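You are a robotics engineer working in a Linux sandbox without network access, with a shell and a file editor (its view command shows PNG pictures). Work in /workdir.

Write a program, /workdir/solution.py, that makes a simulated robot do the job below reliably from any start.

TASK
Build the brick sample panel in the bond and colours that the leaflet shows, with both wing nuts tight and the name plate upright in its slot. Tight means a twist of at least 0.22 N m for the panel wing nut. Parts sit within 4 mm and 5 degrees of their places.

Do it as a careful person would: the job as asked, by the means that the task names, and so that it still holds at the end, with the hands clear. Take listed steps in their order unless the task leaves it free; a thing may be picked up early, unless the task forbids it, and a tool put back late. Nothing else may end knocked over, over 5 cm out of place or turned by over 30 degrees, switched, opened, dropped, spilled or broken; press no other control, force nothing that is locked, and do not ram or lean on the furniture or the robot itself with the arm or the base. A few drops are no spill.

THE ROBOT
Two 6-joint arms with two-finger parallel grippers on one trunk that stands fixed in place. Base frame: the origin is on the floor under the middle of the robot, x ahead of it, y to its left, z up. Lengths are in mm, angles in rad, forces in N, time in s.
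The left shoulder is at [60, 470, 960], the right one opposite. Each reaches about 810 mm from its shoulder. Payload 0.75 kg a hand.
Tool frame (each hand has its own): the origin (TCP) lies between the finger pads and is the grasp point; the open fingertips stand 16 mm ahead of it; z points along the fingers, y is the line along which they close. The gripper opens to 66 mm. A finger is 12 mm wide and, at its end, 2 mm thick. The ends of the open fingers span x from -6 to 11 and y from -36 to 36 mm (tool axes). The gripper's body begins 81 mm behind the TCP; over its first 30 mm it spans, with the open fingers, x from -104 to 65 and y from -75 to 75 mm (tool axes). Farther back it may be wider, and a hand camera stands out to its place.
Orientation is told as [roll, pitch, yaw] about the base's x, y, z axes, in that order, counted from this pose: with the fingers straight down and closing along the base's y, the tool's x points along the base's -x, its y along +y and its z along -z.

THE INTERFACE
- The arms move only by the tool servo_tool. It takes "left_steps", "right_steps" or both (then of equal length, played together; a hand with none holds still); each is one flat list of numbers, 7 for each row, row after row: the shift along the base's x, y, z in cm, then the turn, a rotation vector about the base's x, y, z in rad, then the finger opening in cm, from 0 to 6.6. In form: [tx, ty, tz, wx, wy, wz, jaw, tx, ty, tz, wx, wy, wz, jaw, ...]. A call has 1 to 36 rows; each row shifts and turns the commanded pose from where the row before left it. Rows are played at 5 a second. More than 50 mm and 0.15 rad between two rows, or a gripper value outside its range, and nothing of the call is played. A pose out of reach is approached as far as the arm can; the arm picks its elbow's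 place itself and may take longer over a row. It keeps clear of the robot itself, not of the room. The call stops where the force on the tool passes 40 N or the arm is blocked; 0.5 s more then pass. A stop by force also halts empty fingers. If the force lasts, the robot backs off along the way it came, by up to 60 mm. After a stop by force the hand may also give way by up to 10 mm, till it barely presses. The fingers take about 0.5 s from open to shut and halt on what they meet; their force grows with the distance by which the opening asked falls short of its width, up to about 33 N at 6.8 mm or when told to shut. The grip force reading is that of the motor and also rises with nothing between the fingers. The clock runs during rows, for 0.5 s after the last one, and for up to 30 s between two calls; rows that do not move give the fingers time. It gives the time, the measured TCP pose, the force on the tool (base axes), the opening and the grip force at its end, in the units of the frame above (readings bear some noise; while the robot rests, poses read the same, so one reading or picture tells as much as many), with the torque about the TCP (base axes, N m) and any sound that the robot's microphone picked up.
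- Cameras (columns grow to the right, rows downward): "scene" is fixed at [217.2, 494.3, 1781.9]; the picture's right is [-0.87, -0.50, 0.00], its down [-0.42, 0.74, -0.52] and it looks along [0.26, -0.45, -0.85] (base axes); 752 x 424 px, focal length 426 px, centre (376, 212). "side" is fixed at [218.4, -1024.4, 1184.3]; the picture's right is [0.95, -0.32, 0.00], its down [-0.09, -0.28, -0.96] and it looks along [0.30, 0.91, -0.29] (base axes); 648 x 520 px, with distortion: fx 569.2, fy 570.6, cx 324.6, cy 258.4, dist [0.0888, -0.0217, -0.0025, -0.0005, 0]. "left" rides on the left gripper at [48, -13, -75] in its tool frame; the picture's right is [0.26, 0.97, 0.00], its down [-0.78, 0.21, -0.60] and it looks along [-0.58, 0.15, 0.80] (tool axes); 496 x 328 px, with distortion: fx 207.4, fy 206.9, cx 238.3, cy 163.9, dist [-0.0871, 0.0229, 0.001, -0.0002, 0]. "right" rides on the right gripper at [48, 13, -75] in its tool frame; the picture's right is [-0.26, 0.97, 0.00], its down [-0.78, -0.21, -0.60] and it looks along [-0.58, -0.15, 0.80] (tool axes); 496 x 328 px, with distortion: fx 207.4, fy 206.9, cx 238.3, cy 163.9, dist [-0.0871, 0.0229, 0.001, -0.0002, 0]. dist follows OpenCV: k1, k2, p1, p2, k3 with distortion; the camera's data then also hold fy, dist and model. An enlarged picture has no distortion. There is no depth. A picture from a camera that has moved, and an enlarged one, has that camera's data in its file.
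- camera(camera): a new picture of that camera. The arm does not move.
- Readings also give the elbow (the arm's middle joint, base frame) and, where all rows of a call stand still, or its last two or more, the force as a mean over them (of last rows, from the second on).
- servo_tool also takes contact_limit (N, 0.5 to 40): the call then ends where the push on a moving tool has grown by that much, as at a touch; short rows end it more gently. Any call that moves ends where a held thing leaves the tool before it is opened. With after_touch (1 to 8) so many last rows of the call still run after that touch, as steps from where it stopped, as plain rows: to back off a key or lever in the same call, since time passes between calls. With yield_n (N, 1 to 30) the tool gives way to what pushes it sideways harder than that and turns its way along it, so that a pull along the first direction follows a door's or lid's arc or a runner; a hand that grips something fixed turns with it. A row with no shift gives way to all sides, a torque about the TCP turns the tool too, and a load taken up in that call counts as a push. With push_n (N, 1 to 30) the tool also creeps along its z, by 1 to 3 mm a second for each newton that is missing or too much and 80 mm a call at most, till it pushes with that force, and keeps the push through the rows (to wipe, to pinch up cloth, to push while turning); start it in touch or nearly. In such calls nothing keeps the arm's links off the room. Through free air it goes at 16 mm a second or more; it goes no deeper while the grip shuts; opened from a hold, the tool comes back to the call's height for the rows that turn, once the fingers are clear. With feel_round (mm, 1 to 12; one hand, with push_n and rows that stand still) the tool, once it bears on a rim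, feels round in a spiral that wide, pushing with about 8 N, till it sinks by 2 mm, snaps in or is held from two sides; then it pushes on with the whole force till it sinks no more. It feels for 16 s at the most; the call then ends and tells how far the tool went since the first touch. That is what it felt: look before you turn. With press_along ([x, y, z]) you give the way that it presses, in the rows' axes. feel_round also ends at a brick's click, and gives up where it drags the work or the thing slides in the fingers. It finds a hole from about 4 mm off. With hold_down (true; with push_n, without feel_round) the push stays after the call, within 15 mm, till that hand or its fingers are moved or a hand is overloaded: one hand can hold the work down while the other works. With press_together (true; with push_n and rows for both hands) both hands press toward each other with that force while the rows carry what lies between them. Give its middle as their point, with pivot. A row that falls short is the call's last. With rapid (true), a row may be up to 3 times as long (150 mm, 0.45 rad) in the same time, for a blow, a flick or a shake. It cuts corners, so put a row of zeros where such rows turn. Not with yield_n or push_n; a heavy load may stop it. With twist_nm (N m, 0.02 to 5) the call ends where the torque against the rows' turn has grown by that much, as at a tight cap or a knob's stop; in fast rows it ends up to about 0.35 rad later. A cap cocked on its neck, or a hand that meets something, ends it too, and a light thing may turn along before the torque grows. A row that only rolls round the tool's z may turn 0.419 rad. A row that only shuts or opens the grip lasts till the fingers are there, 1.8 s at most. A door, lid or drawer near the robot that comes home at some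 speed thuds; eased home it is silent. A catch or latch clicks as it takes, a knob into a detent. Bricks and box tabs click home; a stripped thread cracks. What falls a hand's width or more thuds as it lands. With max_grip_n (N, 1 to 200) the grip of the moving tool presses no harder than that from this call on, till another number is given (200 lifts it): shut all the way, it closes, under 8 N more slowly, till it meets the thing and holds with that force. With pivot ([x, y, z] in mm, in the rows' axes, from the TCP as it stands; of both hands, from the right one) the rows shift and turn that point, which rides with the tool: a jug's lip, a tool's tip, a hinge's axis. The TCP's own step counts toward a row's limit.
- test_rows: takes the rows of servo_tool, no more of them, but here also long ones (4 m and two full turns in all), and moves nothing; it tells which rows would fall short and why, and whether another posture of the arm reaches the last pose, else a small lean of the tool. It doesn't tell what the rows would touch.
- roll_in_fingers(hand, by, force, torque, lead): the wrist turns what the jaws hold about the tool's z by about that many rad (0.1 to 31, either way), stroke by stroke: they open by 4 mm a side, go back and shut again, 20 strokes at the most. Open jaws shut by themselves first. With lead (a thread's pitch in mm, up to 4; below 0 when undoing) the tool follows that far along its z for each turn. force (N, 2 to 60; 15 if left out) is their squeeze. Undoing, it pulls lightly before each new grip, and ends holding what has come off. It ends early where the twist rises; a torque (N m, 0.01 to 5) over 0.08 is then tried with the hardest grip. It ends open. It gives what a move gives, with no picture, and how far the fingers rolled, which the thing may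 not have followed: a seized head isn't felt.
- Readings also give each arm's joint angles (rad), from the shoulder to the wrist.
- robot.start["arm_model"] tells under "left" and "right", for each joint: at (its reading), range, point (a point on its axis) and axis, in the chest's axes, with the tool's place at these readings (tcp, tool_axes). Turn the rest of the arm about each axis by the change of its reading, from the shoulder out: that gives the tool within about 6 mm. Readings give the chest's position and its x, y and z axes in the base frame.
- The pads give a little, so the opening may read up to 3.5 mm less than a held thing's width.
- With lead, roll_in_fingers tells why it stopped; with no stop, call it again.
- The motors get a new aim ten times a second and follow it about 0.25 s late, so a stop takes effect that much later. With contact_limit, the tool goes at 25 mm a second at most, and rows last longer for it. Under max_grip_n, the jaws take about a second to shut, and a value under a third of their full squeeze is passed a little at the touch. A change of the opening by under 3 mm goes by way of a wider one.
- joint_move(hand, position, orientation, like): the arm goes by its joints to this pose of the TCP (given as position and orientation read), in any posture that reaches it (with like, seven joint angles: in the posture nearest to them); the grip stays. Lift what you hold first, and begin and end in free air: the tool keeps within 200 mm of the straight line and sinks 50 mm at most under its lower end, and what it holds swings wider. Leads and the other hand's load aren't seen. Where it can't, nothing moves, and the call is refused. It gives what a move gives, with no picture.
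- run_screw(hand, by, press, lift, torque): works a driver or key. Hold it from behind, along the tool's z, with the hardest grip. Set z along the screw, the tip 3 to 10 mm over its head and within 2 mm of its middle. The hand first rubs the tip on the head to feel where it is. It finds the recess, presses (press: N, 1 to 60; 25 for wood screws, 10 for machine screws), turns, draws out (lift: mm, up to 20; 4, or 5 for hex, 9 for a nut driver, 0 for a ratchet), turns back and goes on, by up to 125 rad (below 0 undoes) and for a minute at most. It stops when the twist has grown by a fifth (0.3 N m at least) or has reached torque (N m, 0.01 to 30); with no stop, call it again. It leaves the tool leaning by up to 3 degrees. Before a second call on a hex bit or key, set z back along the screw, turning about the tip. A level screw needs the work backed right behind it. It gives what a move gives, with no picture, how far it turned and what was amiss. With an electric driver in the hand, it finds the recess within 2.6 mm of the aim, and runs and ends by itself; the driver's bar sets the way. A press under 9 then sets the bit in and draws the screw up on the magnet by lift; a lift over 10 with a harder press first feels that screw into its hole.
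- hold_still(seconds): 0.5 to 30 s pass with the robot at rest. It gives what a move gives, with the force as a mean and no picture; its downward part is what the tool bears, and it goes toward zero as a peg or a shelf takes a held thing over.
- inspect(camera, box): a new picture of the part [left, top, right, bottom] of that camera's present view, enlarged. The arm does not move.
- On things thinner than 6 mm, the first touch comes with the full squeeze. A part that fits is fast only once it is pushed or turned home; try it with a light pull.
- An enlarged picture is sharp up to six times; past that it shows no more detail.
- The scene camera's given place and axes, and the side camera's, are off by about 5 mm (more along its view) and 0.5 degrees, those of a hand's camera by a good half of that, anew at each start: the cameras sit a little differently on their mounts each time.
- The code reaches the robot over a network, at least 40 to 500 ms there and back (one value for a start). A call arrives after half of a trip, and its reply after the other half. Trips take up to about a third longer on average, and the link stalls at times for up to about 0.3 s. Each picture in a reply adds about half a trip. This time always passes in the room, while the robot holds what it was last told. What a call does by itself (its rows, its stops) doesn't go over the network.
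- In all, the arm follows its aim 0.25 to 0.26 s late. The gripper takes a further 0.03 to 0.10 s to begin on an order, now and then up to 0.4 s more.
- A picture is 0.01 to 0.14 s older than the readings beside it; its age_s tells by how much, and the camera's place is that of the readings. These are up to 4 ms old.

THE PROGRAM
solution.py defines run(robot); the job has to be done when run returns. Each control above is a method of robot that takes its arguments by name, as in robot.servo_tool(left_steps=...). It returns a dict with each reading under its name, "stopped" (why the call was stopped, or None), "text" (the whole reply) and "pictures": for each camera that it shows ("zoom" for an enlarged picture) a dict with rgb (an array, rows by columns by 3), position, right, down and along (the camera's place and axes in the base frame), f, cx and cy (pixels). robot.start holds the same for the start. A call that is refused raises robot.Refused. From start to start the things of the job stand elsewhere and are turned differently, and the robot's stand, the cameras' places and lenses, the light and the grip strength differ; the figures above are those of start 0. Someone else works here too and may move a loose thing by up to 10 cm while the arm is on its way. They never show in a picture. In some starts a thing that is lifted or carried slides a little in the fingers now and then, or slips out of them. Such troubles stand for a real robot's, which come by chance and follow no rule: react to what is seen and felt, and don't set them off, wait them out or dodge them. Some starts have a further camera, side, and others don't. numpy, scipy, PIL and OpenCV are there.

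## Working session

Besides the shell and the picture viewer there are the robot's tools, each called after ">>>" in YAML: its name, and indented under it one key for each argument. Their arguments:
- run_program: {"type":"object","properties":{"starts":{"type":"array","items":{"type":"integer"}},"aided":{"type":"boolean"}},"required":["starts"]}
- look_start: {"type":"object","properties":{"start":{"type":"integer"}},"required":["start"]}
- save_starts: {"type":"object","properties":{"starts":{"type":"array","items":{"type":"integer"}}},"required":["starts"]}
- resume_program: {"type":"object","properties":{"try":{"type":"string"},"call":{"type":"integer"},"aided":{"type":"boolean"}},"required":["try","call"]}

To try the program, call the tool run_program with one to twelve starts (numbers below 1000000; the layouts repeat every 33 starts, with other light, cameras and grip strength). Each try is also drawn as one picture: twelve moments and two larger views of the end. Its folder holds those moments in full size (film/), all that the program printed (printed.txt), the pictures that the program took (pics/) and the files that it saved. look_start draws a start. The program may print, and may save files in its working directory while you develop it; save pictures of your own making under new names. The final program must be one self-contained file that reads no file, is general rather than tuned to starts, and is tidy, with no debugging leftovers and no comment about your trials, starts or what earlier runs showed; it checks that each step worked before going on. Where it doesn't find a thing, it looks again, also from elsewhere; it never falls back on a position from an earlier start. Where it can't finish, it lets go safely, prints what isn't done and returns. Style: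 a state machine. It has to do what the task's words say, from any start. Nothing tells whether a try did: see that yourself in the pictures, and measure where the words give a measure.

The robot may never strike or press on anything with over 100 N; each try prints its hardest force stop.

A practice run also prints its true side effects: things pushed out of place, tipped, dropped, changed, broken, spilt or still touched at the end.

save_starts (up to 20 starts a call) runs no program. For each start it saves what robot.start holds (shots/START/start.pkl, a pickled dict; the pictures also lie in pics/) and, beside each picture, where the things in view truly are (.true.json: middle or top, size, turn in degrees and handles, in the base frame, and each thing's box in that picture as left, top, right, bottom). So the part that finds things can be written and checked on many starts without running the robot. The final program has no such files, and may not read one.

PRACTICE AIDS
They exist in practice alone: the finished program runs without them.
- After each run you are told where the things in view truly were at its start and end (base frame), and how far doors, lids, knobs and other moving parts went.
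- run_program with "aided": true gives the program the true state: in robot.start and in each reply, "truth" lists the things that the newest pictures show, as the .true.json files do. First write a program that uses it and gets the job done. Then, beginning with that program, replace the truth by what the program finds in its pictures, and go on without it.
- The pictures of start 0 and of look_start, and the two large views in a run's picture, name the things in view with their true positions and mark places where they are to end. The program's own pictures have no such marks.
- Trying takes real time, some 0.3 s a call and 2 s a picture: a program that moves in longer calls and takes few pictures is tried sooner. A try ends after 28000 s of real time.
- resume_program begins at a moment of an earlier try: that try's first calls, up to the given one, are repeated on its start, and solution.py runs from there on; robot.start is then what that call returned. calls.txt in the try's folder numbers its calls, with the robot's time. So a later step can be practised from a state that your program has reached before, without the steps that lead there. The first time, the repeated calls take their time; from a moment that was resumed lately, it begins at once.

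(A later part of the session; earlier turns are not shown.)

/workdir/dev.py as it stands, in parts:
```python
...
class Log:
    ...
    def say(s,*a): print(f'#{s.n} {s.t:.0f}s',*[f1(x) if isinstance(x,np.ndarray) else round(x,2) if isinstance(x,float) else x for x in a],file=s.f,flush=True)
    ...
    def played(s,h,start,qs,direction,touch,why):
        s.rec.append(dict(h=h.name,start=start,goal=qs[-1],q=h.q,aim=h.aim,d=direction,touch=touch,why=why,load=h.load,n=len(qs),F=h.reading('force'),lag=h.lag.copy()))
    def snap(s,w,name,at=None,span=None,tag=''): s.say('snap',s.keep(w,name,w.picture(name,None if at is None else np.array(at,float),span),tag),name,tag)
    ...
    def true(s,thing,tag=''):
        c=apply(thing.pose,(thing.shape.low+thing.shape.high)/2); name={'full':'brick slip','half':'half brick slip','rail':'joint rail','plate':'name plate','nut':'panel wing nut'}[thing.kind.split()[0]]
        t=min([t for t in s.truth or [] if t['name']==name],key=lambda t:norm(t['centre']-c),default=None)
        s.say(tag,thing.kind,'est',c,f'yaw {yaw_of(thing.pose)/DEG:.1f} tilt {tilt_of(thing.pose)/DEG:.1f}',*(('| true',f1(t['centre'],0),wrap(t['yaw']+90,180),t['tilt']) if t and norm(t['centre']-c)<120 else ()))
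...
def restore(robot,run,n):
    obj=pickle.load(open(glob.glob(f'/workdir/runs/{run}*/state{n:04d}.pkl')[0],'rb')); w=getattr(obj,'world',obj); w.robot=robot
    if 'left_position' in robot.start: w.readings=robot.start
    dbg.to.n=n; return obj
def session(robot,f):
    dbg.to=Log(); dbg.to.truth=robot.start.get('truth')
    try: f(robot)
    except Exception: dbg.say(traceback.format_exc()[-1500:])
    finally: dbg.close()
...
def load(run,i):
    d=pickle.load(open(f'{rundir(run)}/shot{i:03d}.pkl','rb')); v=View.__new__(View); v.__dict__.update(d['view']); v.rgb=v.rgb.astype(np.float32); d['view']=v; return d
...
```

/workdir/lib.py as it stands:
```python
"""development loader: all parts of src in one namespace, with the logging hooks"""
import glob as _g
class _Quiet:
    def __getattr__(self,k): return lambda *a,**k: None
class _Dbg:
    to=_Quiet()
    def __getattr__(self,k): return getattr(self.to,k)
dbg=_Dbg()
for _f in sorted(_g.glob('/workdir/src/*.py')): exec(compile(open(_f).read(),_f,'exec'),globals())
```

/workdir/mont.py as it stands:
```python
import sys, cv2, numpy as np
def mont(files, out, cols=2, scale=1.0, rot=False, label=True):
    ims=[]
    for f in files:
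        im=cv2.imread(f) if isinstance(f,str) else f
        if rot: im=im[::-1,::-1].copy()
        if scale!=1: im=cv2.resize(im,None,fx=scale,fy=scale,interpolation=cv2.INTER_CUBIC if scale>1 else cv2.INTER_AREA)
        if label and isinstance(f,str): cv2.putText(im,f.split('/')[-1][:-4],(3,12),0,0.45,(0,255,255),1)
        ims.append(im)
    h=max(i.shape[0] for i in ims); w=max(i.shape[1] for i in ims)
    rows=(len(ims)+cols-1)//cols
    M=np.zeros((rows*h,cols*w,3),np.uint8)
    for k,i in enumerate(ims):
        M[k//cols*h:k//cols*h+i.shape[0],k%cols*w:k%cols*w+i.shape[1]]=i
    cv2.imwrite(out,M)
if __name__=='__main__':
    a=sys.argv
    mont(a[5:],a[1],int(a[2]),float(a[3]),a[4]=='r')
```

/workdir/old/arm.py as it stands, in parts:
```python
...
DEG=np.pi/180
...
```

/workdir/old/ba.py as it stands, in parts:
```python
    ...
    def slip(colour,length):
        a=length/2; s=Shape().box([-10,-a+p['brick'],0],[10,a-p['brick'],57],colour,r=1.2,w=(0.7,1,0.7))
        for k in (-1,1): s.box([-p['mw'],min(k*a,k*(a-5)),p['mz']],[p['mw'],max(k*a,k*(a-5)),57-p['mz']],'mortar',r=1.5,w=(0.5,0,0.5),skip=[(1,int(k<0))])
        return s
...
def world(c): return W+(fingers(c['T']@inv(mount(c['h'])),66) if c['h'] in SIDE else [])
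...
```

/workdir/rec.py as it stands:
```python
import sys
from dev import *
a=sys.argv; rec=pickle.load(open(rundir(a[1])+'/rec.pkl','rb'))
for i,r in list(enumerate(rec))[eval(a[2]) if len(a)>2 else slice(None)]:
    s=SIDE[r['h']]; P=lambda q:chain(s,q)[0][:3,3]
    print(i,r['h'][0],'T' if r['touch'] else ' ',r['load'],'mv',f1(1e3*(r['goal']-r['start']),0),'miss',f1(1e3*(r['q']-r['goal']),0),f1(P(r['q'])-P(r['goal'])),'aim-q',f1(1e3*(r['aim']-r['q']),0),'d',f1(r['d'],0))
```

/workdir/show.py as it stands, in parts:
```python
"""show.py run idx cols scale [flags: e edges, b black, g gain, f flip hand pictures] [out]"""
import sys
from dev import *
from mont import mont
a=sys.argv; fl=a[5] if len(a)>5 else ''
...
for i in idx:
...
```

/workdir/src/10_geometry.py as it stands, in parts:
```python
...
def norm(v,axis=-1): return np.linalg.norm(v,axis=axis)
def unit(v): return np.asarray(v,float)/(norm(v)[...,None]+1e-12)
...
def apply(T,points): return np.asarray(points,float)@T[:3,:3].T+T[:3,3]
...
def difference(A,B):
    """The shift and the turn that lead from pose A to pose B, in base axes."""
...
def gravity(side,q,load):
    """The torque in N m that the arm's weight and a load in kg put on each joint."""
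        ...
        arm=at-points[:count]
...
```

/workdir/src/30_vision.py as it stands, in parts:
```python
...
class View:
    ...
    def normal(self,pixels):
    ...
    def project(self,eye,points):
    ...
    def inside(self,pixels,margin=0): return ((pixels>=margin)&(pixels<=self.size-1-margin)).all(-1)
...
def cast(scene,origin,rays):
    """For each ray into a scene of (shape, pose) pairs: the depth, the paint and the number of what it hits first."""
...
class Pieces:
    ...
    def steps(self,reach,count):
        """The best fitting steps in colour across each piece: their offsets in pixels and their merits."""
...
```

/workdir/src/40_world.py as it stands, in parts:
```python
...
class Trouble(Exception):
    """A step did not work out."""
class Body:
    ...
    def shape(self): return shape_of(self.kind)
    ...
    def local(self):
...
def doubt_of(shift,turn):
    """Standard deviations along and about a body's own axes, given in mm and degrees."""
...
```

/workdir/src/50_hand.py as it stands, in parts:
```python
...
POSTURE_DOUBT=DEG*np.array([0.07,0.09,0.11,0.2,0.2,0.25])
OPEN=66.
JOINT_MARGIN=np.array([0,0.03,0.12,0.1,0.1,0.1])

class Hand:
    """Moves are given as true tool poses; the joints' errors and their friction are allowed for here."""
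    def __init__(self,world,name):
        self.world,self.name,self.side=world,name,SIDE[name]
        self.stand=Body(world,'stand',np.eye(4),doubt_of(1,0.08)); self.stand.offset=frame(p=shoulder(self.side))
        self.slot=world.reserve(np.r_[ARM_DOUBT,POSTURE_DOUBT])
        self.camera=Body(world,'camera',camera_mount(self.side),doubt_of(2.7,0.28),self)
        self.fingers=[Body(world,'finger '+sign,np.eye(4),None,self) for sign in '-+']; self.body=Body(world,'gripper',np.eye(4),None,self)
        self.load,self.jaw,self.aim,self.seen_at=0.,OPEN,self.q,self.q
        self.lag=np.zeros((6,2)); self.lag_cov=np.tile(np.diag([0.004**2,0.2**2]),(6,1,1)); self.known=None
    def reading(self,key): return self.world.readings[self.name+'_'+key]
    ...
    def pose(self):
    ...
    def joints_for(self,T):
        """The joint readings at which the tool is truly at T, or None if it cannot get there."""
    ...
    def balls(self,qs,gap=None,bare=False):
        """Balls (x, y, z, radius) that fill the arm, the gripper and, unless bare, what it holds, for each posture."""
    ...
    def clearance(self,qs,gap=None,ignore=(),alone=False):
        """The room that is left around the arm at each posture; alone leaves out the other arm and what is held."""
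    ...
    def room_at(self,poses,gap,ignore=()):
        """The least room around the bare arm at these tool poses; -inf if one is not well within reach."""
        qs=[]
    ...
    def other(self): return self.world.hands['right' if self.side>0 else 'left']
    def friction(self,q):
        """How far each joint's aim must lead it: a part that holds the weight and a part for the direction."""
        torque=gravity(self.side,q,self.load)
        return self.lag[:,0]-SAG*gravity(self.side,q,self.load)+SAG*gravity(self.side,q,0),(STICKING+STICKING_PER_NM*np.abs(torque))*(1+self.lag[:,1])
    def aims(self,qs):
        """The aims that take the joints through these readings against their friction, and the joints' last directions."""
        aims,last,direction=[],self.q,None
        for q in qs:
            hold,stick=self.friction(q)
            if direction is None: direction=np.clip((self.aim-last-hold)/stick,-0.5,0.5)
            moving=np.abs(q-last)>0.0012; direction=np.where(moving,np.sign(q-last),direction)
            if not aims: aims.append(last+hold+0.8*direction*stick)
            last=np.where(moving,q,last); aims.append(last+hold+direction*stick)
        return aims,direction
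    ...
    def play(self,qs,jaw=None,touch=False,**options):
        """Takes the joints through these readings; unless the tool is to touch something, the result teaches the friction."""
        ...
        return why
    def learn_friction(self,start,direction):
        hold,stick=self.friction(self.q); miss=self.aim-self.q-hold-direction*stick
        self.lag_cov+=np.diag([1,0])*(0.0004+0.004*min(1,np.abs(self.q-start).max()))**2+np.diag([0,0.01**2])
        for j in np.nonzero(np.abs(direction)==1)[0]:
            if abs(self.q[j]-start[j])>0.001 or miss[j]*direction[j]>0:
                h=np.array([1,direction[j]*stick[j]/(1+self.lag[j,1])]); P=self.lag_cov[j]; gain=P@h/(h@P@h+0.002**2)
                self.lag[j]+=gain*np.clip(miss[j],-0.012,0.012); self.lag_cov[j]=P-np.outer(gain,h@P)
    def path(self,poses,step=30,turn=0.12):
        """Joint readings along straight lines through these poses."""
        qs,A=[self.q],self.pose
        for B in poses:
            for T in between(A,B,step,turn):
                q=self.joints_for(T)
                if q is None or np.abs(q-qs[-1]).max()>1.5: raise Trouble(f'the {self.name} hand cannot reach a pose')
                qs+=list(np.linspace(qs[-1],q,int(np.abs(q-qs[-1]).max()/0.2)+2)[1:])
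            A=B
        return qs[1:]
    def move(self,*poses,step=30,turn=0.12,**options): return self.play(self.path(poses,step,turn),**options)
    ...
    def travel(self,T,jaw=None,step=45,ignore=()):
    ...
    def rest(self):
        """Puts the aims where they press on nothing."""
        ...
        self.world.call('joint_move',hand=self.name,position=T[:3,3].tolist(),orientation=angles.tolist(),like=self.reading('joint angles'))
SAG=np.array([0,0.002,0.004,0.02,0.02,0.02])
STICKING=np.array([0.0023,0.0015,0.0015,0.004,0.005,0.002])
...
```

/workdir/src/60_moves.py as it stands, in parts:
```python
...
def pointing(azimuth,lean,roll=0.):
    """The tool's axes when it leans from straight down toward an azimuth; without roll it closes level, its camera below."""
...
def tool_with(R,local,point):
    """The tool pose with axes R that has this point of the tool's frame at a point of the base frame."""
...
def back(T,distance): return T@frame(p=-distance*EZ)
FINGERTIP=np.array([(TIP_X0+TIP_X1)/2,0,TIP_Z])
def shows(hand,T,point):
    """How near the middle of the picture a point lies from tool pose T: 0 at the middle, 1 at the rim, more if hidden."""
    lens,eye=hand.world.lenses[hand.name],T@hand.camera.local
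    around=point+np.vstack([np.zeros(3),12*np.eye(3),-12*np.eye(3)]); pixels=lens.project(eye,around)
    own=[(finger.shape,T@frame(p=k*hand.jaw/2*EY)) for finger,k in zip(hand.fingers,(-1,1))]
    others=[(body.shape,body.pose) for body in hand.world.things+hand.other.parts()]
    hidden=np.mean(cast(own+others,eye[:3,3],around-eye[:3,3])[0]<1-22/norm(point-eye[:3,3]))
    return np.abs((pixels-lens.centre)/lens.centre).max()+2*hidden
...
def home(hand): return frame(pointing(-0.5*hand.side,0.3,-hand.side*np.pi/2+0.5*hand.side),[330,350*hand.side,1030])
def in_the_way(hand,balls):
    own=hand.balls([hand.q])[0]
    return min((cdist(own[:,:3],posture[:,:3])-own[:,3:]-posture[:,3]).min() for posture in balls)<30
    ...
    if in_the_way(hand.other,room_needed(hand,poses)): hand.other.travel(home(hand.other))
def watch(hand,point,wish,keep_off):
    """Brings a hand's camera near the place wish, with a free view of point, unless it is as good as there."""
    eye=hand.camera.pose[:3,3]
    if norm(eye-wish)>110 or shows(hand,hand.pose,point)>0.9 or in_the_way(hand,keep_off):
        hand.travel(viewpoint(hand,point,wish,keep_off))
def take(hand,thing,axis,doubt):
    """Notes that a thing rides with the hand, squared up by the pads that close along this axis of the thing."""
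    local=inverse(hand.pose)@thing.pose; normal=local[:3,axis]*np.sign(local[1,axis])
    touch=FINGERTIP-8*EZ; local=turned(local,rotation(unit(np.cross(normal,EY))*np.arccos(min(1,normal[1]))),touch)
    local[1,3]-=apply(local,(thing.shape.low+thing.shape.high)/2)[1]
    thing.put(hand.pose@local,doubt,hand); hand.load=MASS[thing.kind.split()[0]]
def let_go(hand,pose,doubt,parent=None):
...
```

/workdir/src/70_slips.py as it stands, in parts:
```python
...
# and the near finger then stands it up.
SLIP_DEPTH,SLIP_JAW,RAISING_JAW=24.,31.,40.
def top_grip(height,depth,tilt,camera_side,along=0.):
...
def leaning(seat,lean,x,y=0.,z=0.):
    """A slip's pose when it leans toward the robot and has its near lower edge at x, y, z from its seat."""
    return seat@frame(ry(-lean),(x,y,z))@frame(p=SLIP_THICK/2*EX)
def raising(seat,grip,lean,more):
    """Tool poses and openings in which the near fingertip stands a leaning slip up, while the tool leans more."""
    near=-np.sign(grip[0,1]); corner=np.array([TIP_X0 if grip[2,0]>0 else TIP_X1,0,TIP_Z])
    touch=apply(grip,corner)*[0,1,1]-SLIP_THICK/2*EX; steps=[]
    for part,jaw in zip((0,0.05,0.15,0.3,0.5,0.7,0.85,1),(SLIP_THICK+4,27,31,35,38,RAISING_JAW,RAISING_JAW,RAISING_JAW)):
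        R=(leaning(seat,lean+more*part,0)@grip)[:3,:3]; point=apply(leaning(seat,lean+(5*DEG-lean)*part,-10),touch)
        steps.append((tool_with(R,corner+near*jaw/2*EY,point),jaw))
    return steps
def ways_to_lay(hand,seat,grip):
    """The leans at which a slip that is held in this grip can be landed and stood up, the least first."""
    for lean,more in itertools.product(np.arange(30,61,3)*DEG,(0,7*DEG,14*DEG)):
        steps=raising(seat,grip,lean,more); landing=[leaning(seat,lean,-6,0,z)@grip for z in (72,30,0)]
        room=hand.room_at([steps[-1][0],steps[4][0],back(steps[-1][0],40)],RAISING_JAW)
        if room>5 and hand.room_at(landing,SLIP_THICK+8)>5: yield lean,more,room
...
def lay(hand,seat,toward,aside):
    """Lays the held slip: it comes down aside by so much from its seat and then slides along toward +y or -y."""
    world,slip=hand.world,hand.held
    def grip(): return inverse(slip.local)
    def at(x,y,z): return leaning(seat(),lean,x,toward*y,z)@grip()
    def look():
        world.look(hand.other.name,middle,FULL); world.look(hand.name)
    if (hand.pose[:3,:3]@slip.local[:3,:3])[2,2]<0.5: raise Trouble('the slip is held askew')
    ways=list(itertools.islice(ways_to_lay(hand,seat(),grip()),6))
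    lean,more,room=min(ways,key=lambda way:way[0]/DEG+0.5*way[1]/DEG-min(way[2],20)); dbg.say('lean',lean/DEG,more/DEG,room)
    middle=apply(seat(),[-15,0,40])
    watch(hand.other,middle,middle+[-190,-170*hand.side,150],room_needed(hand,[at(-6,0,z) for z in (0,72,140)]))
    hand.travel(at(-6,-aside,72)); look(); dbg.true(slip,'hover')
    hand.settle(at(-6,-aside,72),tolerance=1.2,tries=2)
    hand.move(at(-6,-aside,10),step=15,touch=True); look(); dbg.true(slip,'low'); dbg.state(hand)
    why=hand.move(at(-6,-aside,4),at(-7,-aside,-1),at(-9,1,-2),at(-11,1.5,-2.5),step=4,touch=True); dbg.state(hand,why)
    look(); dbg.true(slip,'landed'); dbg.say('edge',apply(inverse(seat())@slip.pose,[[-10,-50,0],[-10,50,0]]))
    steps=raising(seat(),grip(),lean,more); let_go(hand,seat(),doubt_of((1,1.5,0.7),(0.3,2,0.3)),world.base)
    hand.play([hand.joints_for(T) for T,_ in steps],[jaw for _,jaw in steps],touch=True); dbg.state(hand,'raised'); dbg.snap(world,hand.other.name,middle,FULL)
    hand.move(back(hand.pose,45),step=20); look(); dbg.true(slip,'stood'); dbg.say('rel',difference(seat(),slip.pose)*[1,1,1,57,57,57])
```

```bash
cd /workdir && python3 - <<'E'
s=open('src/50_hand.py').read()
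s=s.replace("self.lag=np.zeros((6,2)); self.lag_cov=np.tile(np.diag([0.004**2,0.2**2]),(6,1,1)); self.known=None","self.lag=np.tile([0.,1.,1.,1.],(6,1)); self.lag_cov=np.tile(np.diag([0.002,0.2,0.3,0.2])**2,(6,1,1)); self.known=None")
a=s.index("    def friction(self,q):"); b=s.index("    def aims(self,qs):")
s=s[:a]+'''    def lag_terms(self,q):
        """What makes a joint trail its aim: an offset, the arm's weight, the load and the friction."""
        own,loaded=gravity(self.side,q,0),gravity(self.side,q,self.load)
        return np.column_stack([np.ones(6),-DROOP*own,-SAG*(loaded-own),STICKING+STICKING_PER_NM*np.abs(loaded)])
    def friction(self,q):
        """How far each joint's aim must lead it: a part that holds the weight and a part for the direction."""
        terms=self.lag_terms(q)*self.lag; return terms[:,:3].sum(1),terms[:,3]
'''+s[b:]
a=s.index("    def learn_friction"); b=s.index("    def path(")
s=s[:a]+'''    def learn_friction(self,start,direction):
        terms=self.lag_terms(self.q); terms[:,3]*=direction; miss=self.aim-self.q-(terms*self.lag).sum(1)
        self.lag_cov+=np.diag([0.0004+0.001*min(1,np.abs(self.q-start).max()),0.005,0.01,0.01])**2
        for j in np.nonzero(np.abs(direction)==1)[0]:
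            if abs(self.q[j]-start[j])>0.001 or miss[j]*direction[j]>0:
                P=self.lag_cov[j]; gain=P@terms[j]/(terms[j]@P@terms[j]+0.002**2)
                self.lag[j]+=gain*np.clip(miss[j],-0.012,0.012); self.lag_cov[j]=P-np.outer(gain,terms[j]@P)
'''+s[b:]
a=s.index("SAG=np.array")
s=s[:a]
s=s.replace("OPEN=66.\n","""OPEN=66.
DROOP=np.array([0,0.0029,0.0011,0.01,0.008,0.008])
SAG=np.array([0,0.006,0.005,0.025,0.012,0.02])
STICKING=np.array([0.0021,0.002,0.0015,0.0025,0.004,0.002])
STICKING_PER_NM=np.array([0,0.0018,0.0013,0.005,0.002,0])
""")
open('src/50_hand.py','w').write(s)

s=open('src/60_moves.py').read()
a=s.index("def shows("); b=s.index("MASS=")
s=s[:a]+'''def shows(hand,T,points):
    """How badly a shut hand at tool pose T sees these points: the share that is hidden or near the picture's rim."""
    lens,eye=hand.world.lenses[hand.name],T@hand.camera.local
    around=(np.reshape(points,(-1,1,3))+np.vstack([10*np.eye(3),-10*np.eye(3)])).reshape(-1,3); rays=around-eye[:3,3]
    scene=[(finger.shape,T) for finger in hand.fingers]+[(body.shape,body.pose) for body in hand.world.things]
    hidden=cast(scene,eye[:3,3],rays)[0]<1-40/norm(rays)
    return np.mean(hidden|~lens.inside(lens.project(eye,around),20))
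def viewpoint(hand,points,wish,keep_off):
    """A clear tool pose with the camera near the place wish and with a free view of these points."""
    random,options,rated=np.random.default_rng(2),[],[]
    for _ in range(600):
        eye=wish+random.normal(0,random.uniform(5,60),3); sight=unit(np.reshape(points,(-1,3)).mean(0)-eye)
        R=pointing(np.arctan2(sight[1],sight[0])+random.normal(0,0.5),np.arccos(-sight[2])+random.normal(0,0.5),random.normal(0,0.5)+random.choice([0,1.57,-1.57]))
        T=tool_with(R,hand.camera.local[:3,3],eye)
        q=hand.joints_for(T) if (R@hand.camera.local[:3,2])@sight>0.8 else None
        if q is not None: options.append((norm(eye-wish)/50+0.5*np.abs(q-hand.q).max()+2*max(0,0.35-q[4]),len(options),T,q))
    for cost,_,T,q in sorted(options):
        if rated and cost>min(rated)[0]: break
        cost+=6*shows(hand,T,points)
        if (not rated or cost<min(rated)[0]) and hand.clearance([q],0)[0]>25 and not in_the_way(hand,keep_off,q): rated.append((cost,len(rated),T))
    if not rated: raise Trouble(f'the {hand.name} hand finds no place to look from')
    return min(rated)[2]
'''+s[b:]
s=s.replace('''def in_the_way(hand,balls):
    own=hand.balls([hand.q])[0]''','''def in_the_way(hand,balls,q=None):
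    own=hand.balls([hand.q if q is None else q])[0]''')
a=s.index("def watch("); b=s.index("def take(")
s=s[:a]+'''def watch(hand,points,wish,keep_off):
    """Brings a hand's camera near the place wish, with a free view of these points, unless it is as good as there."""
    if norm(hand.camera.pose[:3,3]-wish)>100 or hand.jaw or shows(hand,hand.pose,points)>0.15 or in_the_way(hand,keep_off):
        hand.travel(viewpoint(hand,points,wish,keep_off),0)
'''+s[b:]
open('src/60_moves.py','w').write(s)

s=open('src/70_slips.py').read()
a=s.index("def raising("); b=s.index("def ways_to_lay")
s=s[:a]+'''def raising(seat,grip,lean,more):
    """Tool poses in which the near fingertip stands a leaning slip up, while the tool leans more.

    The fingertip slides up the slip's face, so that its friction holds the slip's foot back against the lip.
    """
    corner=np.array([TIP_X0 if grip[2,0]>0 else TIP_X1,0,TIP_Z]); _,y,z=apply(grip,corner); poses=[]
    for part,jaw in zip(np.linspace(0,1,len(RAISING_JAWS)),RAISING_JAWS):
        R=(leaning(seat,lean+more*part,0)@grip)[:3,:3]; height=z+(SLIP_HEIGHT-11-z)*part**0.7
        point=apply(leaning(seat,(lean+3*DEG)*(1-part)+3*DEG*part,-10),[-SLIP_THICK/2,y,height])
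        poses.append(tool_with(R,corner-np.sign(grip[0,1])*jaw/2*EY,point))
    return poses
'''+s[b:]
s=s.replace("SLIP_DEPTH,SLIP_JAW,RAISING_JAW=24.,31.,40.","SLIP_DEPTH,SLIP_JAW=25.,31.\nRAISING_JAWS=np.array([26,26,30,30,34,34,34,34,34,34.])")
s=s.replace("room=hand.room_at([steps[-1][0],steps[4][0],back(steps[-1][0],40)],RAISING_JAW)","room=hand.room_at([steps[-1],steps[4],back(steps[-1],40)],RAISING_JAWS[-1])")
s=s.replace("watch(hand.other,middle,middle+","watch(hand.other,middle+[[0,y,z] for y in (slip.shape.low[1],0,slip.shape.high[1]) for z in (0,60)],middle+")
s=s.replace("world.look(hand.other.name,middle,FULL)","world.look(hand.other.name,middle,1.2*FULL)")
a=s.index("    steps=raising(seat(),grip(),lean,more); let_go")
s=s[:a]+'''    steps=raising(seat(),grip(),lean,more); let_go(hand,seat(),doubt_of((2,1.5,1),(0.3,6,0.4)),world.base)
    hand.rest(); hand.grip(RAISING_JAWS[0],2); dbg.snap(world,hand.other.name,middle,FULL); dbg.true(slip,'open')
    hand.play([hand.joints_for(T) for T in steps[1:]],RAISING_JAWS[1:],touch=True); dbg.say('miss',difference(steps[-1],hand.pose)[:3]); dbg.snap(world,hand.other.name,middle,FULL); dbg.true(slip,'raised')
    hand.move(back(hand.pose,45),step=20); look(); dbg.true(slip,'stood'); dbg.say('rel',difference(seat(),slip.pose)*[1,1,1,57,57,57],slip.match)
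'''
s=s.replace("at(-7,-aside,-1),at(-9,1,-2),at(-11,1.5,-2.5)","at(-7,-aside,-1),at(-9,2,-3),at(-12,3,-4)")
open('src/70_slips.py','w').write(s)
s=open('dev.py').read()
s=s.replace("F=h.reading('force'),","F=h.reading('force'),M=h.reading('wrist_torque'),")
open('dev.py','w').write(s)
E
grep -n "def at" -A12 src/70_slips.py | head -5
```

```text
40:    def at(x,y,z): return leaning(seat(),lean,x,toward*y,z)@grip()
41-    def look():
42-        world.look(hand.other.name,middle,1.2*FULL); world.look(hand.name)
43-    if (hand.pose[:3,:3]@slip.local[:3,:3])[2,2]<0.5: raise Trouble('the slip is held askew')
44-    ways=list(itertools.islice(ways_to_lay(hand,seat(),grip()),6))
```

>>> run_program:
  starts: [0]
  aided: true

```text
start 0: the program ran to its end; ended at 84 s after 64 calls; force stops 0; side effects: none; picture: runs/017_start0/film.png
truly, at the start (base frame, mm): brick slip middle [410.0, 321.0, 768.0], turned -96.0 degrees; brick slip middle [454.0, -444.0, 768.0], turned -91.0 degrees; joint rail middle [402.0, -55.0, 746.0], turned -94.0 degrees; half brick slip middle [565.0, 264.0, 768.0], turned -80.0 degrees; brick slip middle [391.0, -412.0, 768.0], turned -91.0 degrees; half brick slip middle [745.0, 181.0, 768.0], turned -124.0 degrees; joint rail middle [460.0, -60.0, 746.0], turned -90.0 degrees; brick slip middle [509.0, 304.0, 768.0], turned -94.0 degrees; brick slip middle [508.0, -458.0, 768.0], turned -85.0 degrees; joint rail middle [508.0, -60.0, 746.0], turned -90.0 degrees; half brick slip middle [566.0, -327.0, 768.0], turned -87.0 degrees; brick slip middle [461.0, 323.0, 768.0], turned -93.0 degrees; half brick slip middle [626.0, -386.0, 768.0], turned -85.0 degrees; joint rail middle [568.0, -29.0, 746.0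], turned -91.0 degrees; name plate middle [690.0, 275.0, 768.0], turned -90.0 degrees; panel wing nut middle [590.0, -514.0, 751.0], turned -119.0 degrees
truly, at the end (base frame, mm): brick slip middle [410.0, 321.0, 768.0], turned -96.0 degrees; brick slip middle [454.0, -444.0, 768.0], turned -91.0 degrees; joint rail middle [402.0, -55.0, 746.0], turned -94.0 degrees; half brick slip middle [565.0, 264.0, 768.0], turned -80.0 degrees; brick slip middle [391.0, -412.0, 768.0], turned -91.0 degrees; half brick slip middle [745.0, 181.0, 768.0], turned -124.0 degrees; joint rail middle [460.0, -60.0, 746.0], turned -90.0 degrees; brick slip middle [670.0, 43.0, 782.0], turned -90.0 degrees; brick slip middle [667.0, -163.0, 784.0], turned -91.0 degrees; joint rail middle [508.0, -60.0, 746.0], turned -90.0 degrees; half brick slip middle [566.0, -327.0, 768.0], turned -87.0 degrees; brick slip middle [461.0, 323.0, 768.0], turned -93.0 degrees; half brick slip middle [626.0, -386.0, 768.0], turned -85.0 degrees; joint rail middle [568.0, -29.0, 746.0], turned -91.0 degrees; name plate middle [690.0, 275.0, 768.0], turned -90.0 degrees; panel wing nut middle [590.0, -514.0, 751.0], turned -119.0 degrees
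```

```bash
cd /workdir && ./lg "look|MARK|grip"; python3 rec.py - | cut -c1-130
```

```text
/workdir/runs/017_start0
#8 14s seen full brown est [508.0 -458.1 768.5] yaw 5.1 tilt 0.0 | true [508 -458 768] 5.0 0
#12 18s above right [507.4 -461.3 820.0] q [0.02 0.53 1.64 -0.01 0.99 1.46] F [-0.4 -0.2 -2.3] M [-0.05 0.06 0.00] gap 31.0 0.0
#13 19s miss [0.1 0.1 0.9]
#14 20s shut right [508.2 -461.6 788.4] q [0.02 0.59 1.66 -0.01 0.91 1.46] F [2.7 0.4 6.4] M [-0.20 0.20 -0.08] gap 19.6 33.2
#15 22s lifted right [507.8 -461.7 865.1] q [0.02 0.45 1.61 -0.01 1.10 1.46] F [0.7 -0.8 -8.3] M [-0.05 -0.14 0.05] gap 19.6 32.4
#16 22s lean 30.0 0.0 31.663696
#20 32s hover full brown est [660.0 -162.0 857.1] yaw -0.3 tilt 30.1 | true [659 -162 857] 0.0 30
#25 37s low full brown est [659.3 -160.7 800.2] yaw 0.0 tilt 30.5 | true [659 -161 800] 0.0 30
#25 37s  right [649.6 -163.5 817.5] q [0.56 1.04 0.78 -0.37 0.91 2.24] F [0.9 0.7 -2.4] M [-0.05 0.20 -0.04] gap 19.6 33.9
#26 40s None right [645.2 -165.9 798.9] q [0.56 1.04 0.84 -0.39 0.85 2.27] F [14.0 8.6 -7.4] M [-0.06 0.12 0.00] gap 19.6 33.1
#28 40s landed full brown est [655.2 -162.8 782.8] yaw 0.5 tilt 30.7 | true [655 -163 783] 0.0 31
#28 40s edge [-8.6 -49.7 -1.0 -9.5 50.3 -0.4]
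#31 42s snap 17 left 
#31 42s open full brown est [670.2 -162.9 782.4] yaw 0.0 tilt 0.0 | true [654 -162 782] -1.0 38
#32 45s miss [-2.1 1.0 0.1]
#33 45s snap 18 left 
#33 45s raised full brown est [670.2 -162.9 782.4] yaw 0.0 tilt 0.0 | true [668 -163 784] -1.0 11
#36 47s stood full brown est [665.7 -160.9 783.4] yaw -0.6 tilt 9.2 | true [667 -163 784] -1.0 12
#36 47s rel [0.1 2.0 1.4 0.1 -9.2 -0.6] 0.32
#38 54s seen full brown est [509.4 303.8 768.5] yaw -3.7 tilt 0.0 | true [509 304 768] -4.0 0
#40 56s above left [509.9 330.8 811.8] q [0.11 0.61 1.63 0.59 0.98 1.31] F [0.8 0.9 0.7] M [0.03 0.10 -0.11] gap 30.9 0.0
#41 57s miss [-1.2 -1.1 0.2]
#42 58s shut left [509.8 314.0 784.7] q [0.14 0.67 1.63 0.62 0.92 1.29] F [-4.7 0.7 4.3] M [0.09 0.06 -0.06] gap 20.0 33.0
#43 60s lifted left [512.0 313.6 863.2] q [0.14 0.52 1.59 0.56 1.06 1.42] F [-0.7 -0.2 -7.7] M [-0.01 -0.10 0.05] gap 20.0 33.0
#44 60s lean 39.0 0.0 17.54242
#48 69s hover full brown est [655.3 42.3 850.4] yaw 0.7 tilt 39.1 | true [656 43 849] 1.0 40
#53 74s low full brown est [655.6 42.3 797.5] yaw 0.0 tilt 39.5 | true [656 42 797] 0.0 40
#53 74s  left [646.0 52.2 808.9] q [0.60 1.08 0.87 0.26 0.37 1.82] F [-4.9 2.9 -2.1] M [0.14 0.10 -0.06] gap 20.0 33.2
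#54 76s None left [640.5 53.5 793.0] q [0.61 1.08 0.91 0.29 0.33 1.78] F [18.4 -11.8 -9.6] M [0.08 -0.03 -0.21] gap 20.0 33.1
#56 76s landed full brown est [650.4 43.6 782.7] yaw -0.2 tilt 39.5 | true [651 43 782] 0.0 40
#56 76s edge [-9.4 -49.4 0.4 -9.0 50.6 0.0]
#59 79s snap 30 right 
#59 79s open full brown est [670.0 42.8 782.7] yaw 0.0 tilt 0.0 | true [650 43 781] 0.0 46
#60 82s miss [-1.4 -1.4 -2.1]
#61 82s snap 31 right 
#61 82s raised full brown est [670.0 42.8 782.7] yaw 0.0 tilt 0.0 | true [670 43 782] 0.0 0
#64 84s stood full brown est [670.5 42.8 782.8] yaw -0.1 tilt 0.1 | true [670 43 782] 0.0 0
#64 84s rel [0.3 -0.0 0.0 -0.0 -0.0 -0.0] 0.68
0 l   0.0 mv [-648 -745 1074 -14 -659 -14] miss [-7 -0 5 4 3 -11] [-1.0 1.9 -1.8] aim-q [5 -14 -2 -5 -9 10] d [-1 -1 1 -1 -1 -1]
1 r   0.0 mv [-458 -384 764 13 -674 62] miss [1 -4 6 2 2 -0] [-2.0 -0.2 -0.8] aim-q [-3 -10 -3 2 -7 2] d [-1 -1 1 1 -1 1]
2 r   0.0 mv [-378 849 -490 -33 -66 541] miss [-1 1 4 -0 -8 -2] [0.3 -0.5 -1.3] aim-q [-1 -4 -15 -3 3 4] d [-1 1 -1 -1 -1 1]
3 r   0.0 mv [5 70 25 1 -96 5] miss [-2 5 -9 -4 4 4] [1.9 -1.5 0.1] aim-q [4 -9 7 1 -5 -1] d [1 1 1 -0 -1 1]
4 r   0.0 mv [-0 -4 8 5 -1 -4] miss [0 2 3 -3 -1 2] [-1.2 -0.4 -1.5] aim-q [2 -34 -2 5 2 -5] d [0 -1 1 1 -0 -1]
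5 r   0.0 mv [-0 -2 -3 3 1 -2] miss [0 2 1 2 1 2] [-0.9 0.4 -1.0] aim-q [2 -35 -13 2 -0 -5] d [0 -1 -1 1 -0 -1]
6 r   0.0 mv [-0 63 15 -2 -82 -2] miss [0 -3 2 -0 -2 -2] [0.1 0.1 0.9] aim-q [2 -4 -2 -2 -0 -1] d [0 1 1 -1 -1 -1]
7 r   0.42 mv [0 -136 -54 0 191 -0] miss [-0 -6 2 -0 1 0] [-0.4 -0.0 1.9] aim-q [2 -42 -22 -1 5 -1] d [0 -1 -1 -0 1 -0]
8 l   0.0 mv [334 1158 -917 1355 -786 -2091] miss [5 1 4 10 -3 -7] [-2.5 -1.8 -1.7] aim-q [1 -9 -17 -6 -4 13] d [1 1 -1 1 -1 -1]
9 r   0.42 mv [535 515 -870 -314 -70 732] miss [-2 15 -29 3 11 -2] [2.7 0.4 -0.0] aim-q [1 -30 2 -6 -21 -1] d [-1 1 -1 1 -1 -1]
10 r   0.42 mv [2 -4 13 -8 -2 -1] miss [1 1 8 -6 -14 1] [0.6 0.5 -2.6] aim-q [3 -67 -9 -8 -2 -3] d [1 -1 1 -1 -1 -1]
11 r   0.42 mv [-1 -1 -8 6 14 -1] miss [1 3 5 -6 -7 1] [-0.0 -0.2 -3.4] aim-q [3 -70 -27 2 6 -4] d [0 -1 -1 1 1 -1]
12 r T 0.42 mv [-1 68 66 -27 -128 55] miss [1 -7 -7 -3 2 2] [2.1 1.3 7.0] aim-q [3 -19 0 -6 -11 -1] d [0 1 1 -1 -1 1]
13 r T 0.42 mv [-1 -3 74 -18 -56 27] miss [1 3 -9 -1 -7 -6] [2.3 2.7 1.9] aim-q [-2 -71 3 -8 -2 7] d [-1 -1 1 -1 -1 1]
14 r T 0.0 mv [-16 89 -250 45 164 -77] miss [1 -14 27 4 -15 -1] [-2.1 1.0 0.1] aim-q [-2 2 -41 -2 20 -2] d [-1 1 -1 1 1 -1]
15 r   0.0 mv [20 -165 192 -15 -20 33] miss [2 -2 0 3 -3 -2] [-0.2 2.1 1.6] aim-q [2 -43 -1 -7 -1 4] d [1 -1 1 -1 -1 1]
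16 l   0.0 mv [-689 -213 404 -815 747 2385] miss [-2 1 -10 -7 9 8] [1.6 1.3 1.9] aim-q [1 -37 8 0 -4 5] d [-1 -1 1 -1 1 1]
17 l   0.0 mv [48 66 31 48 -102 -21] miss [4 -4 8 -5 -6 5] [-2.0 -0.4 -0.9] aim-q [1 -3 -5 7 -1 1] d [1 1 1 1 -1 -1]
18 l   0.0 mv [33 64 -5 37 -60 -22] miss [4 -4 5 -3 -5 10] [-1.1 -1.1 0.3] aim-q [-1 -1 -16 7 1 -7] d [1 1 -1 1 -1 -1]
19 l   0.42 mv [0 -148 -30 -68 143 125] miss [-0 -4 -5 2 -1 -0] [2.4 -0.6 3.6] aim-q [1 -47 -16 4 4 4] d [0 -1 -1 -1 1 1]
20 r   0.0 mv [120 -436 703 -88 -611 -1486] miss [-1 1 -0 -8 -3 6] [1.1 -0.6 -0.1] aim-q [4 -37 -1 5 -2 -8] d [1 -1 1 -1 -1 -1]
21 l   0.42 mv [470 461 -732 -402 -576 511] miss [-2 12 -6 2 -7 1] [1.7 0.3 -4.6] aim-q [0 -26 -18 -4 -2 3] d [-1 1 -1 -1 1 1]
22 l   0.42 mv [-4 -12 12 32 2 -34] miss [4 12 7 -7 -5 4] [-2.9 -0.4 -11.3] aim-q [-5 -84 -7 10 1 -4] d [-1 -1 1 1 1 -1]
23 l   0.42 mv [-4 -12 -7 7 5 -4] miss [1 11 -5 6 7 -7] [-1.6 -0.6 -6.9] aim-q [-3 -91 -17 -1 -8 6] d [-1 -1 -1 1 1 -1]
24 l T 0.42 mv [-1 92 15 58 -116 -64] miss [-1 -5 -5 4 -1 -4] [2.0 -0.9 5.9] aim-q [1 -22 -15 -0 -12 5] d [-0 1 -1 1 -1 -1]
25 l T 0.42 mv [2 2 59 37 -48 -39] miss [1 5 -18 -3 5 -1] [2.2 -2.1 3.0] aim-q [-1 -89 14 7 -17 2] d [1 -1 1 1 -1 -1]
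26 l T 0.0 mv [-20 49 -201 -91 164 100] miss [3 4 -2 -2 2 3] [-1.4 -1.4 -2.1] aim-q [-5 -13 -11 -1 -2 1] d [-1 1 -1 -1 1 1]
27 l   0.0 mv [-10 -215 325 83 -103 -95] miss [3 -7 -2 -8 -0 11] [0.3 -1.7 5.7] aim-q [-5 -45 1 10 -7 -10] d [-1 -1 1 1 -1 -1]
```

```bash
cd /workdir && python3 - <<'E'
from dev import *
for i,n in ((14,'right'),(16,'right'),(17,'right'),(18,'right'),(27,'left'),(29,'left'),(30,'left'),(31,'left')):
    r=load('-',i)['r']; print(i,r[n+'_position'],r[n+'_orientation'],r[n+'_force'],r[n+'_finger_gap'])
E
python3 show.py - "[13,15,17,18,28,30,31,32,16]" 3 1.0 g
```

```text
14 [651.0, -165.9, 815.0] [0.525, -0.045, -1.532] [0.9, 0.7, -2.4] 19.6
16 [647.0, -167.8, 797.9] [0.527, -0.047, -1.522] [14.0, 8.6, -7.4] 19.6
17 [646.4, -167.0, 798.6] [0.524, -0.046, -1.518] [-4.7, -2.7, -0.9] 25.9
18 [664.0, -167.9, 818.4] [0.512, -0.048, -1.527] [-9.9, -4.9, 0.1] 33.9
27 [641.7, 46.0, 807.7] [-0.758, 0.415, 1.248] [-4.9, 2.9, -2.1] 20.0
29 [636.5, 46.9, 792.6] [-0.757, 0.412, 1.243] [18.4, -11.8, -9.6] 20.0
30 [635.8, 46.4, 792.7] [-0.761, 0.412, 1.236] [-1.9, 0.6, -1.8] 25.8
31 [656.6, 46.3, 817.0] [-0.738, 0.41, 1.26] [-8.1, 5.0, 1.7] 33.8
```

View /workdir/v/a.png

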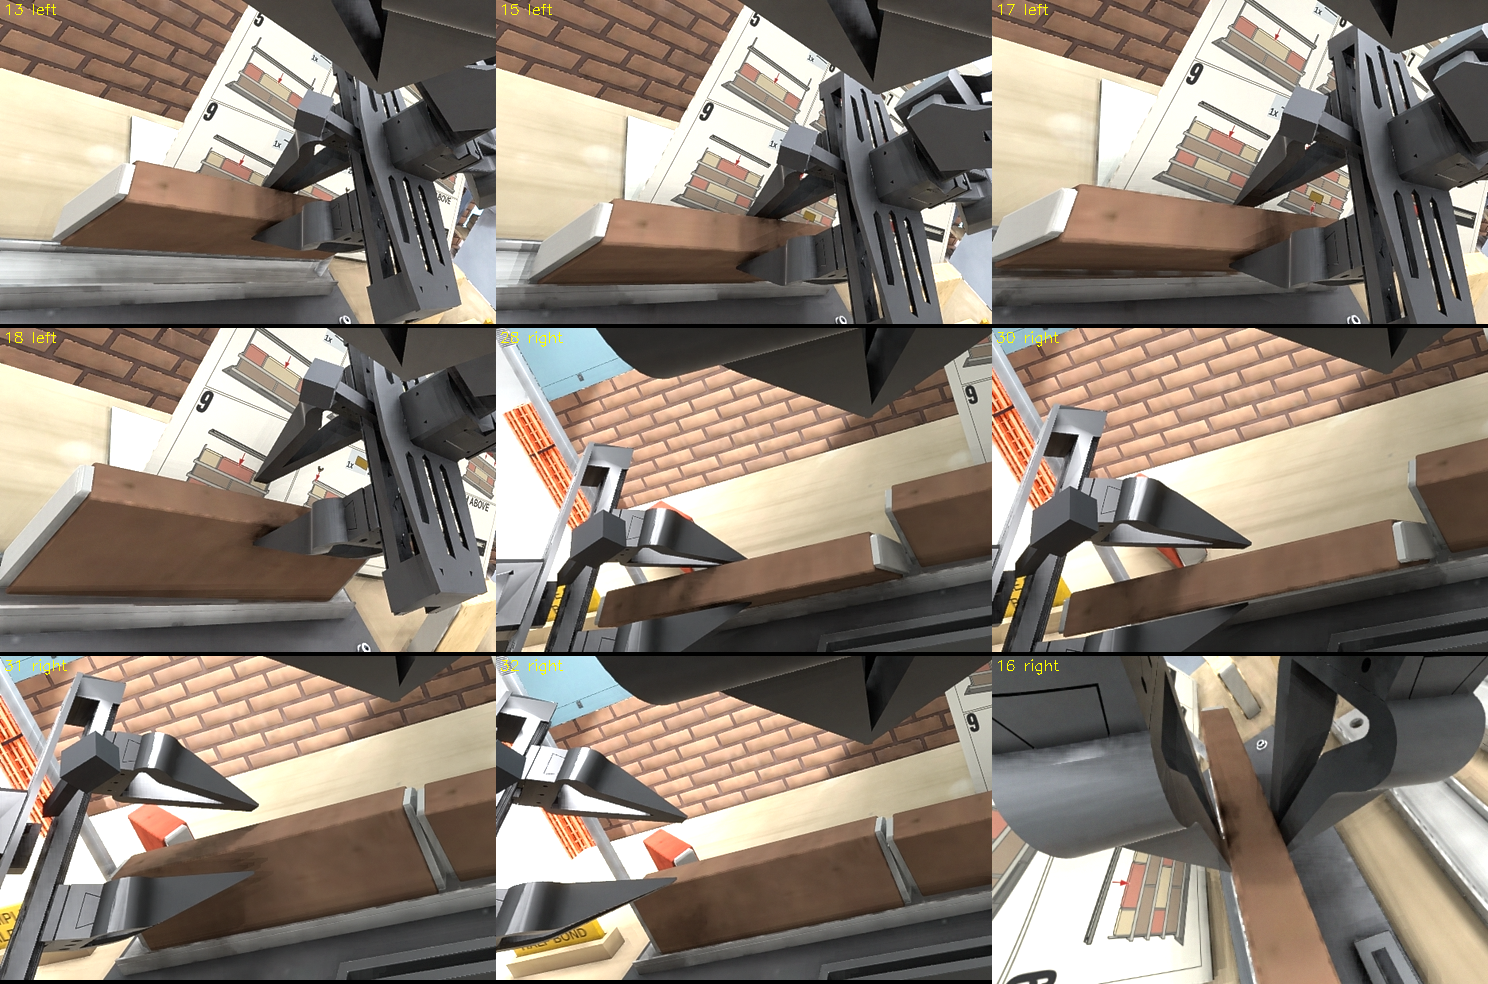

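```bash
cd /workdir && cat > solution.py <<'E'
import sys; sys.path.insert(0,'/workdir')
from dev import *
def run(robot): session(robot,test)
def test(robot):
    w=restore(robot,'017',64); L,R=w.hands['left'],w.hands['right']
    L.travel(home(L)); p=apply(w.base.pose,[0,-222,18]); far=np.zeros((1,1,4))
    watch(R,p,p+[-25,-90,70],far); w.look('right'); dbg.snap(w,'right',p,45); dbg.snap(w,'side',p,45)
    rail=min((t for t in w.things if t.kind=='rail'),key=lambda t:t.pose[0,3]); p=apply(rail.pose,[0,222*np.sign(rail.pose[1,1]),6])
    watch(L,p,p+[-50,110,60],far); w.look('left'); dbg.snap(w,'left',p,45)
    p=apply(w.base.pose,[0,222,18]); watch(L,p,p+[-50,90,70],far); w.look('left'); dbg.snap(w,'left',p,45)
E
```

```text
(no output)
```

>>> resume_program:
  try: "017_start0"
  call: 64
  aided: true

```text
start 0: the program ran to its end; ended at 107 s after 11 calls; force stops 0; side effects: none; picture: runs/018_start0/film.png
truly, at the start (base frame, mm): brick slip middle [410.0, 321.0, 768.0], turned -96.0 degrees; brick slip middle [454.0, -444.0, 768.0], turned -91.0 degrees; joint rail middle [402.0, -55.0, 746.0], turned -94.0 degrees; half brick slip middle [565.0, 264.0, 768.0], turned -80.0 degrees; brick slip middle [391.0, -412.0, 768.0], turned -91.0 degrees; half brick slip middle [745.0, 181.0, 768.0], turned -124.0 degrees; joint rail middle [460.0, -60.0, 746.0], turned -90.0 degrees; brick slip middle [509.0, 304.0, 768.0], turned -94.0 degrees; brick slip middle [508.0, -458.0, 768.0], turned -85.0 degrees; joint rail middle [508.0, -60.0, 746.0], turned -90.0 degrees; half brick slip middle [566.0, -327.0, 768.0], turned -87.0 degrees; brick slip middle [461.0, 323.0, 768.0], turned -93.0 degrees; half brick slip middle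 [626.0, -386.0, 768.0], turned -85.0 degrees; joint rail middle [568.0, -29.0, 746.0], turned -91.0 degrees; name plate middle [690.0, 275.0, 768.0], turned -90.0 degrees; panel wing nut middle [590.0, -514.0, 751.0], turned -119.0 degrees
truly, at the end (base frame, mm): brick slip middle [410.0, 321.0, 768.0], turned -96.0 degrees; brick slip middle [454.0, -444.0, 768.0], turned -91.0 degrees; joint rail middle [402.0, -55.0, 746.0], turned -94.0 degrees; half brick slip middle [565.0, 264.0, 768.0], turned -80.0 degrees; brick slip middle [391.0, -412.0, 768.0], turned -91.0 degrees; half brick slip middle [745.0, 181.0, 768.0], turned -124.0 degrees; joint rail middle [460.0, -60.0, 746.0], turned -90.0 degrees; brick slip middle [668.0, 43.0, 784.0], turned -89.0 degrees; brick slip middle [671.0, -162.0, 782.0], turned -90.0 degrees; joint rail middle [508.0, -60.0, 746.0], turned -90.0 degrees; half brick slip middle [566.0, -327.0, 768.0], turned -87.0 degrees; brick slip middle [461.0, 323.0, 768.0], turned -93.0 degrees; half brick slip middle [626.0, -386.0, 768.0], turned -85.0 degrees; joint rail middle [568.0, -29.0, 746.0], turned -91.0 degrees; name plate middle [690.0, 275.0, 768.0], turned -90.0 degrees; panel wing nut middle [590.0, -514.0, 751.0], turned -119.0 degrees
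```

```bash
cd /workdir && ./lg; python3 show.py - "[1,2,4,6]" 2 1.6 ge
```

```text
/workdir/runs/018_start0
#67 94s look 0 right q0.37 n232 x1.9 hand[0.6 -0.4 -0.7][0.0 -0.1 -0.3]
#68 94s snap 1 right 
#69 94s snap 2 side 
#71 102s look 3 left q0.58 n248 x1.8 hand[-0.9 0.5 -0.6][-0.1 0.2 0.1]
#72 102s snap 4 left 
#74 106s look 5 left q0.49 n232 x1.2 hand[-0.2 -0.1 -0.6][-0.1 0.1 0.1]
#75 106s snap 6 left 
```

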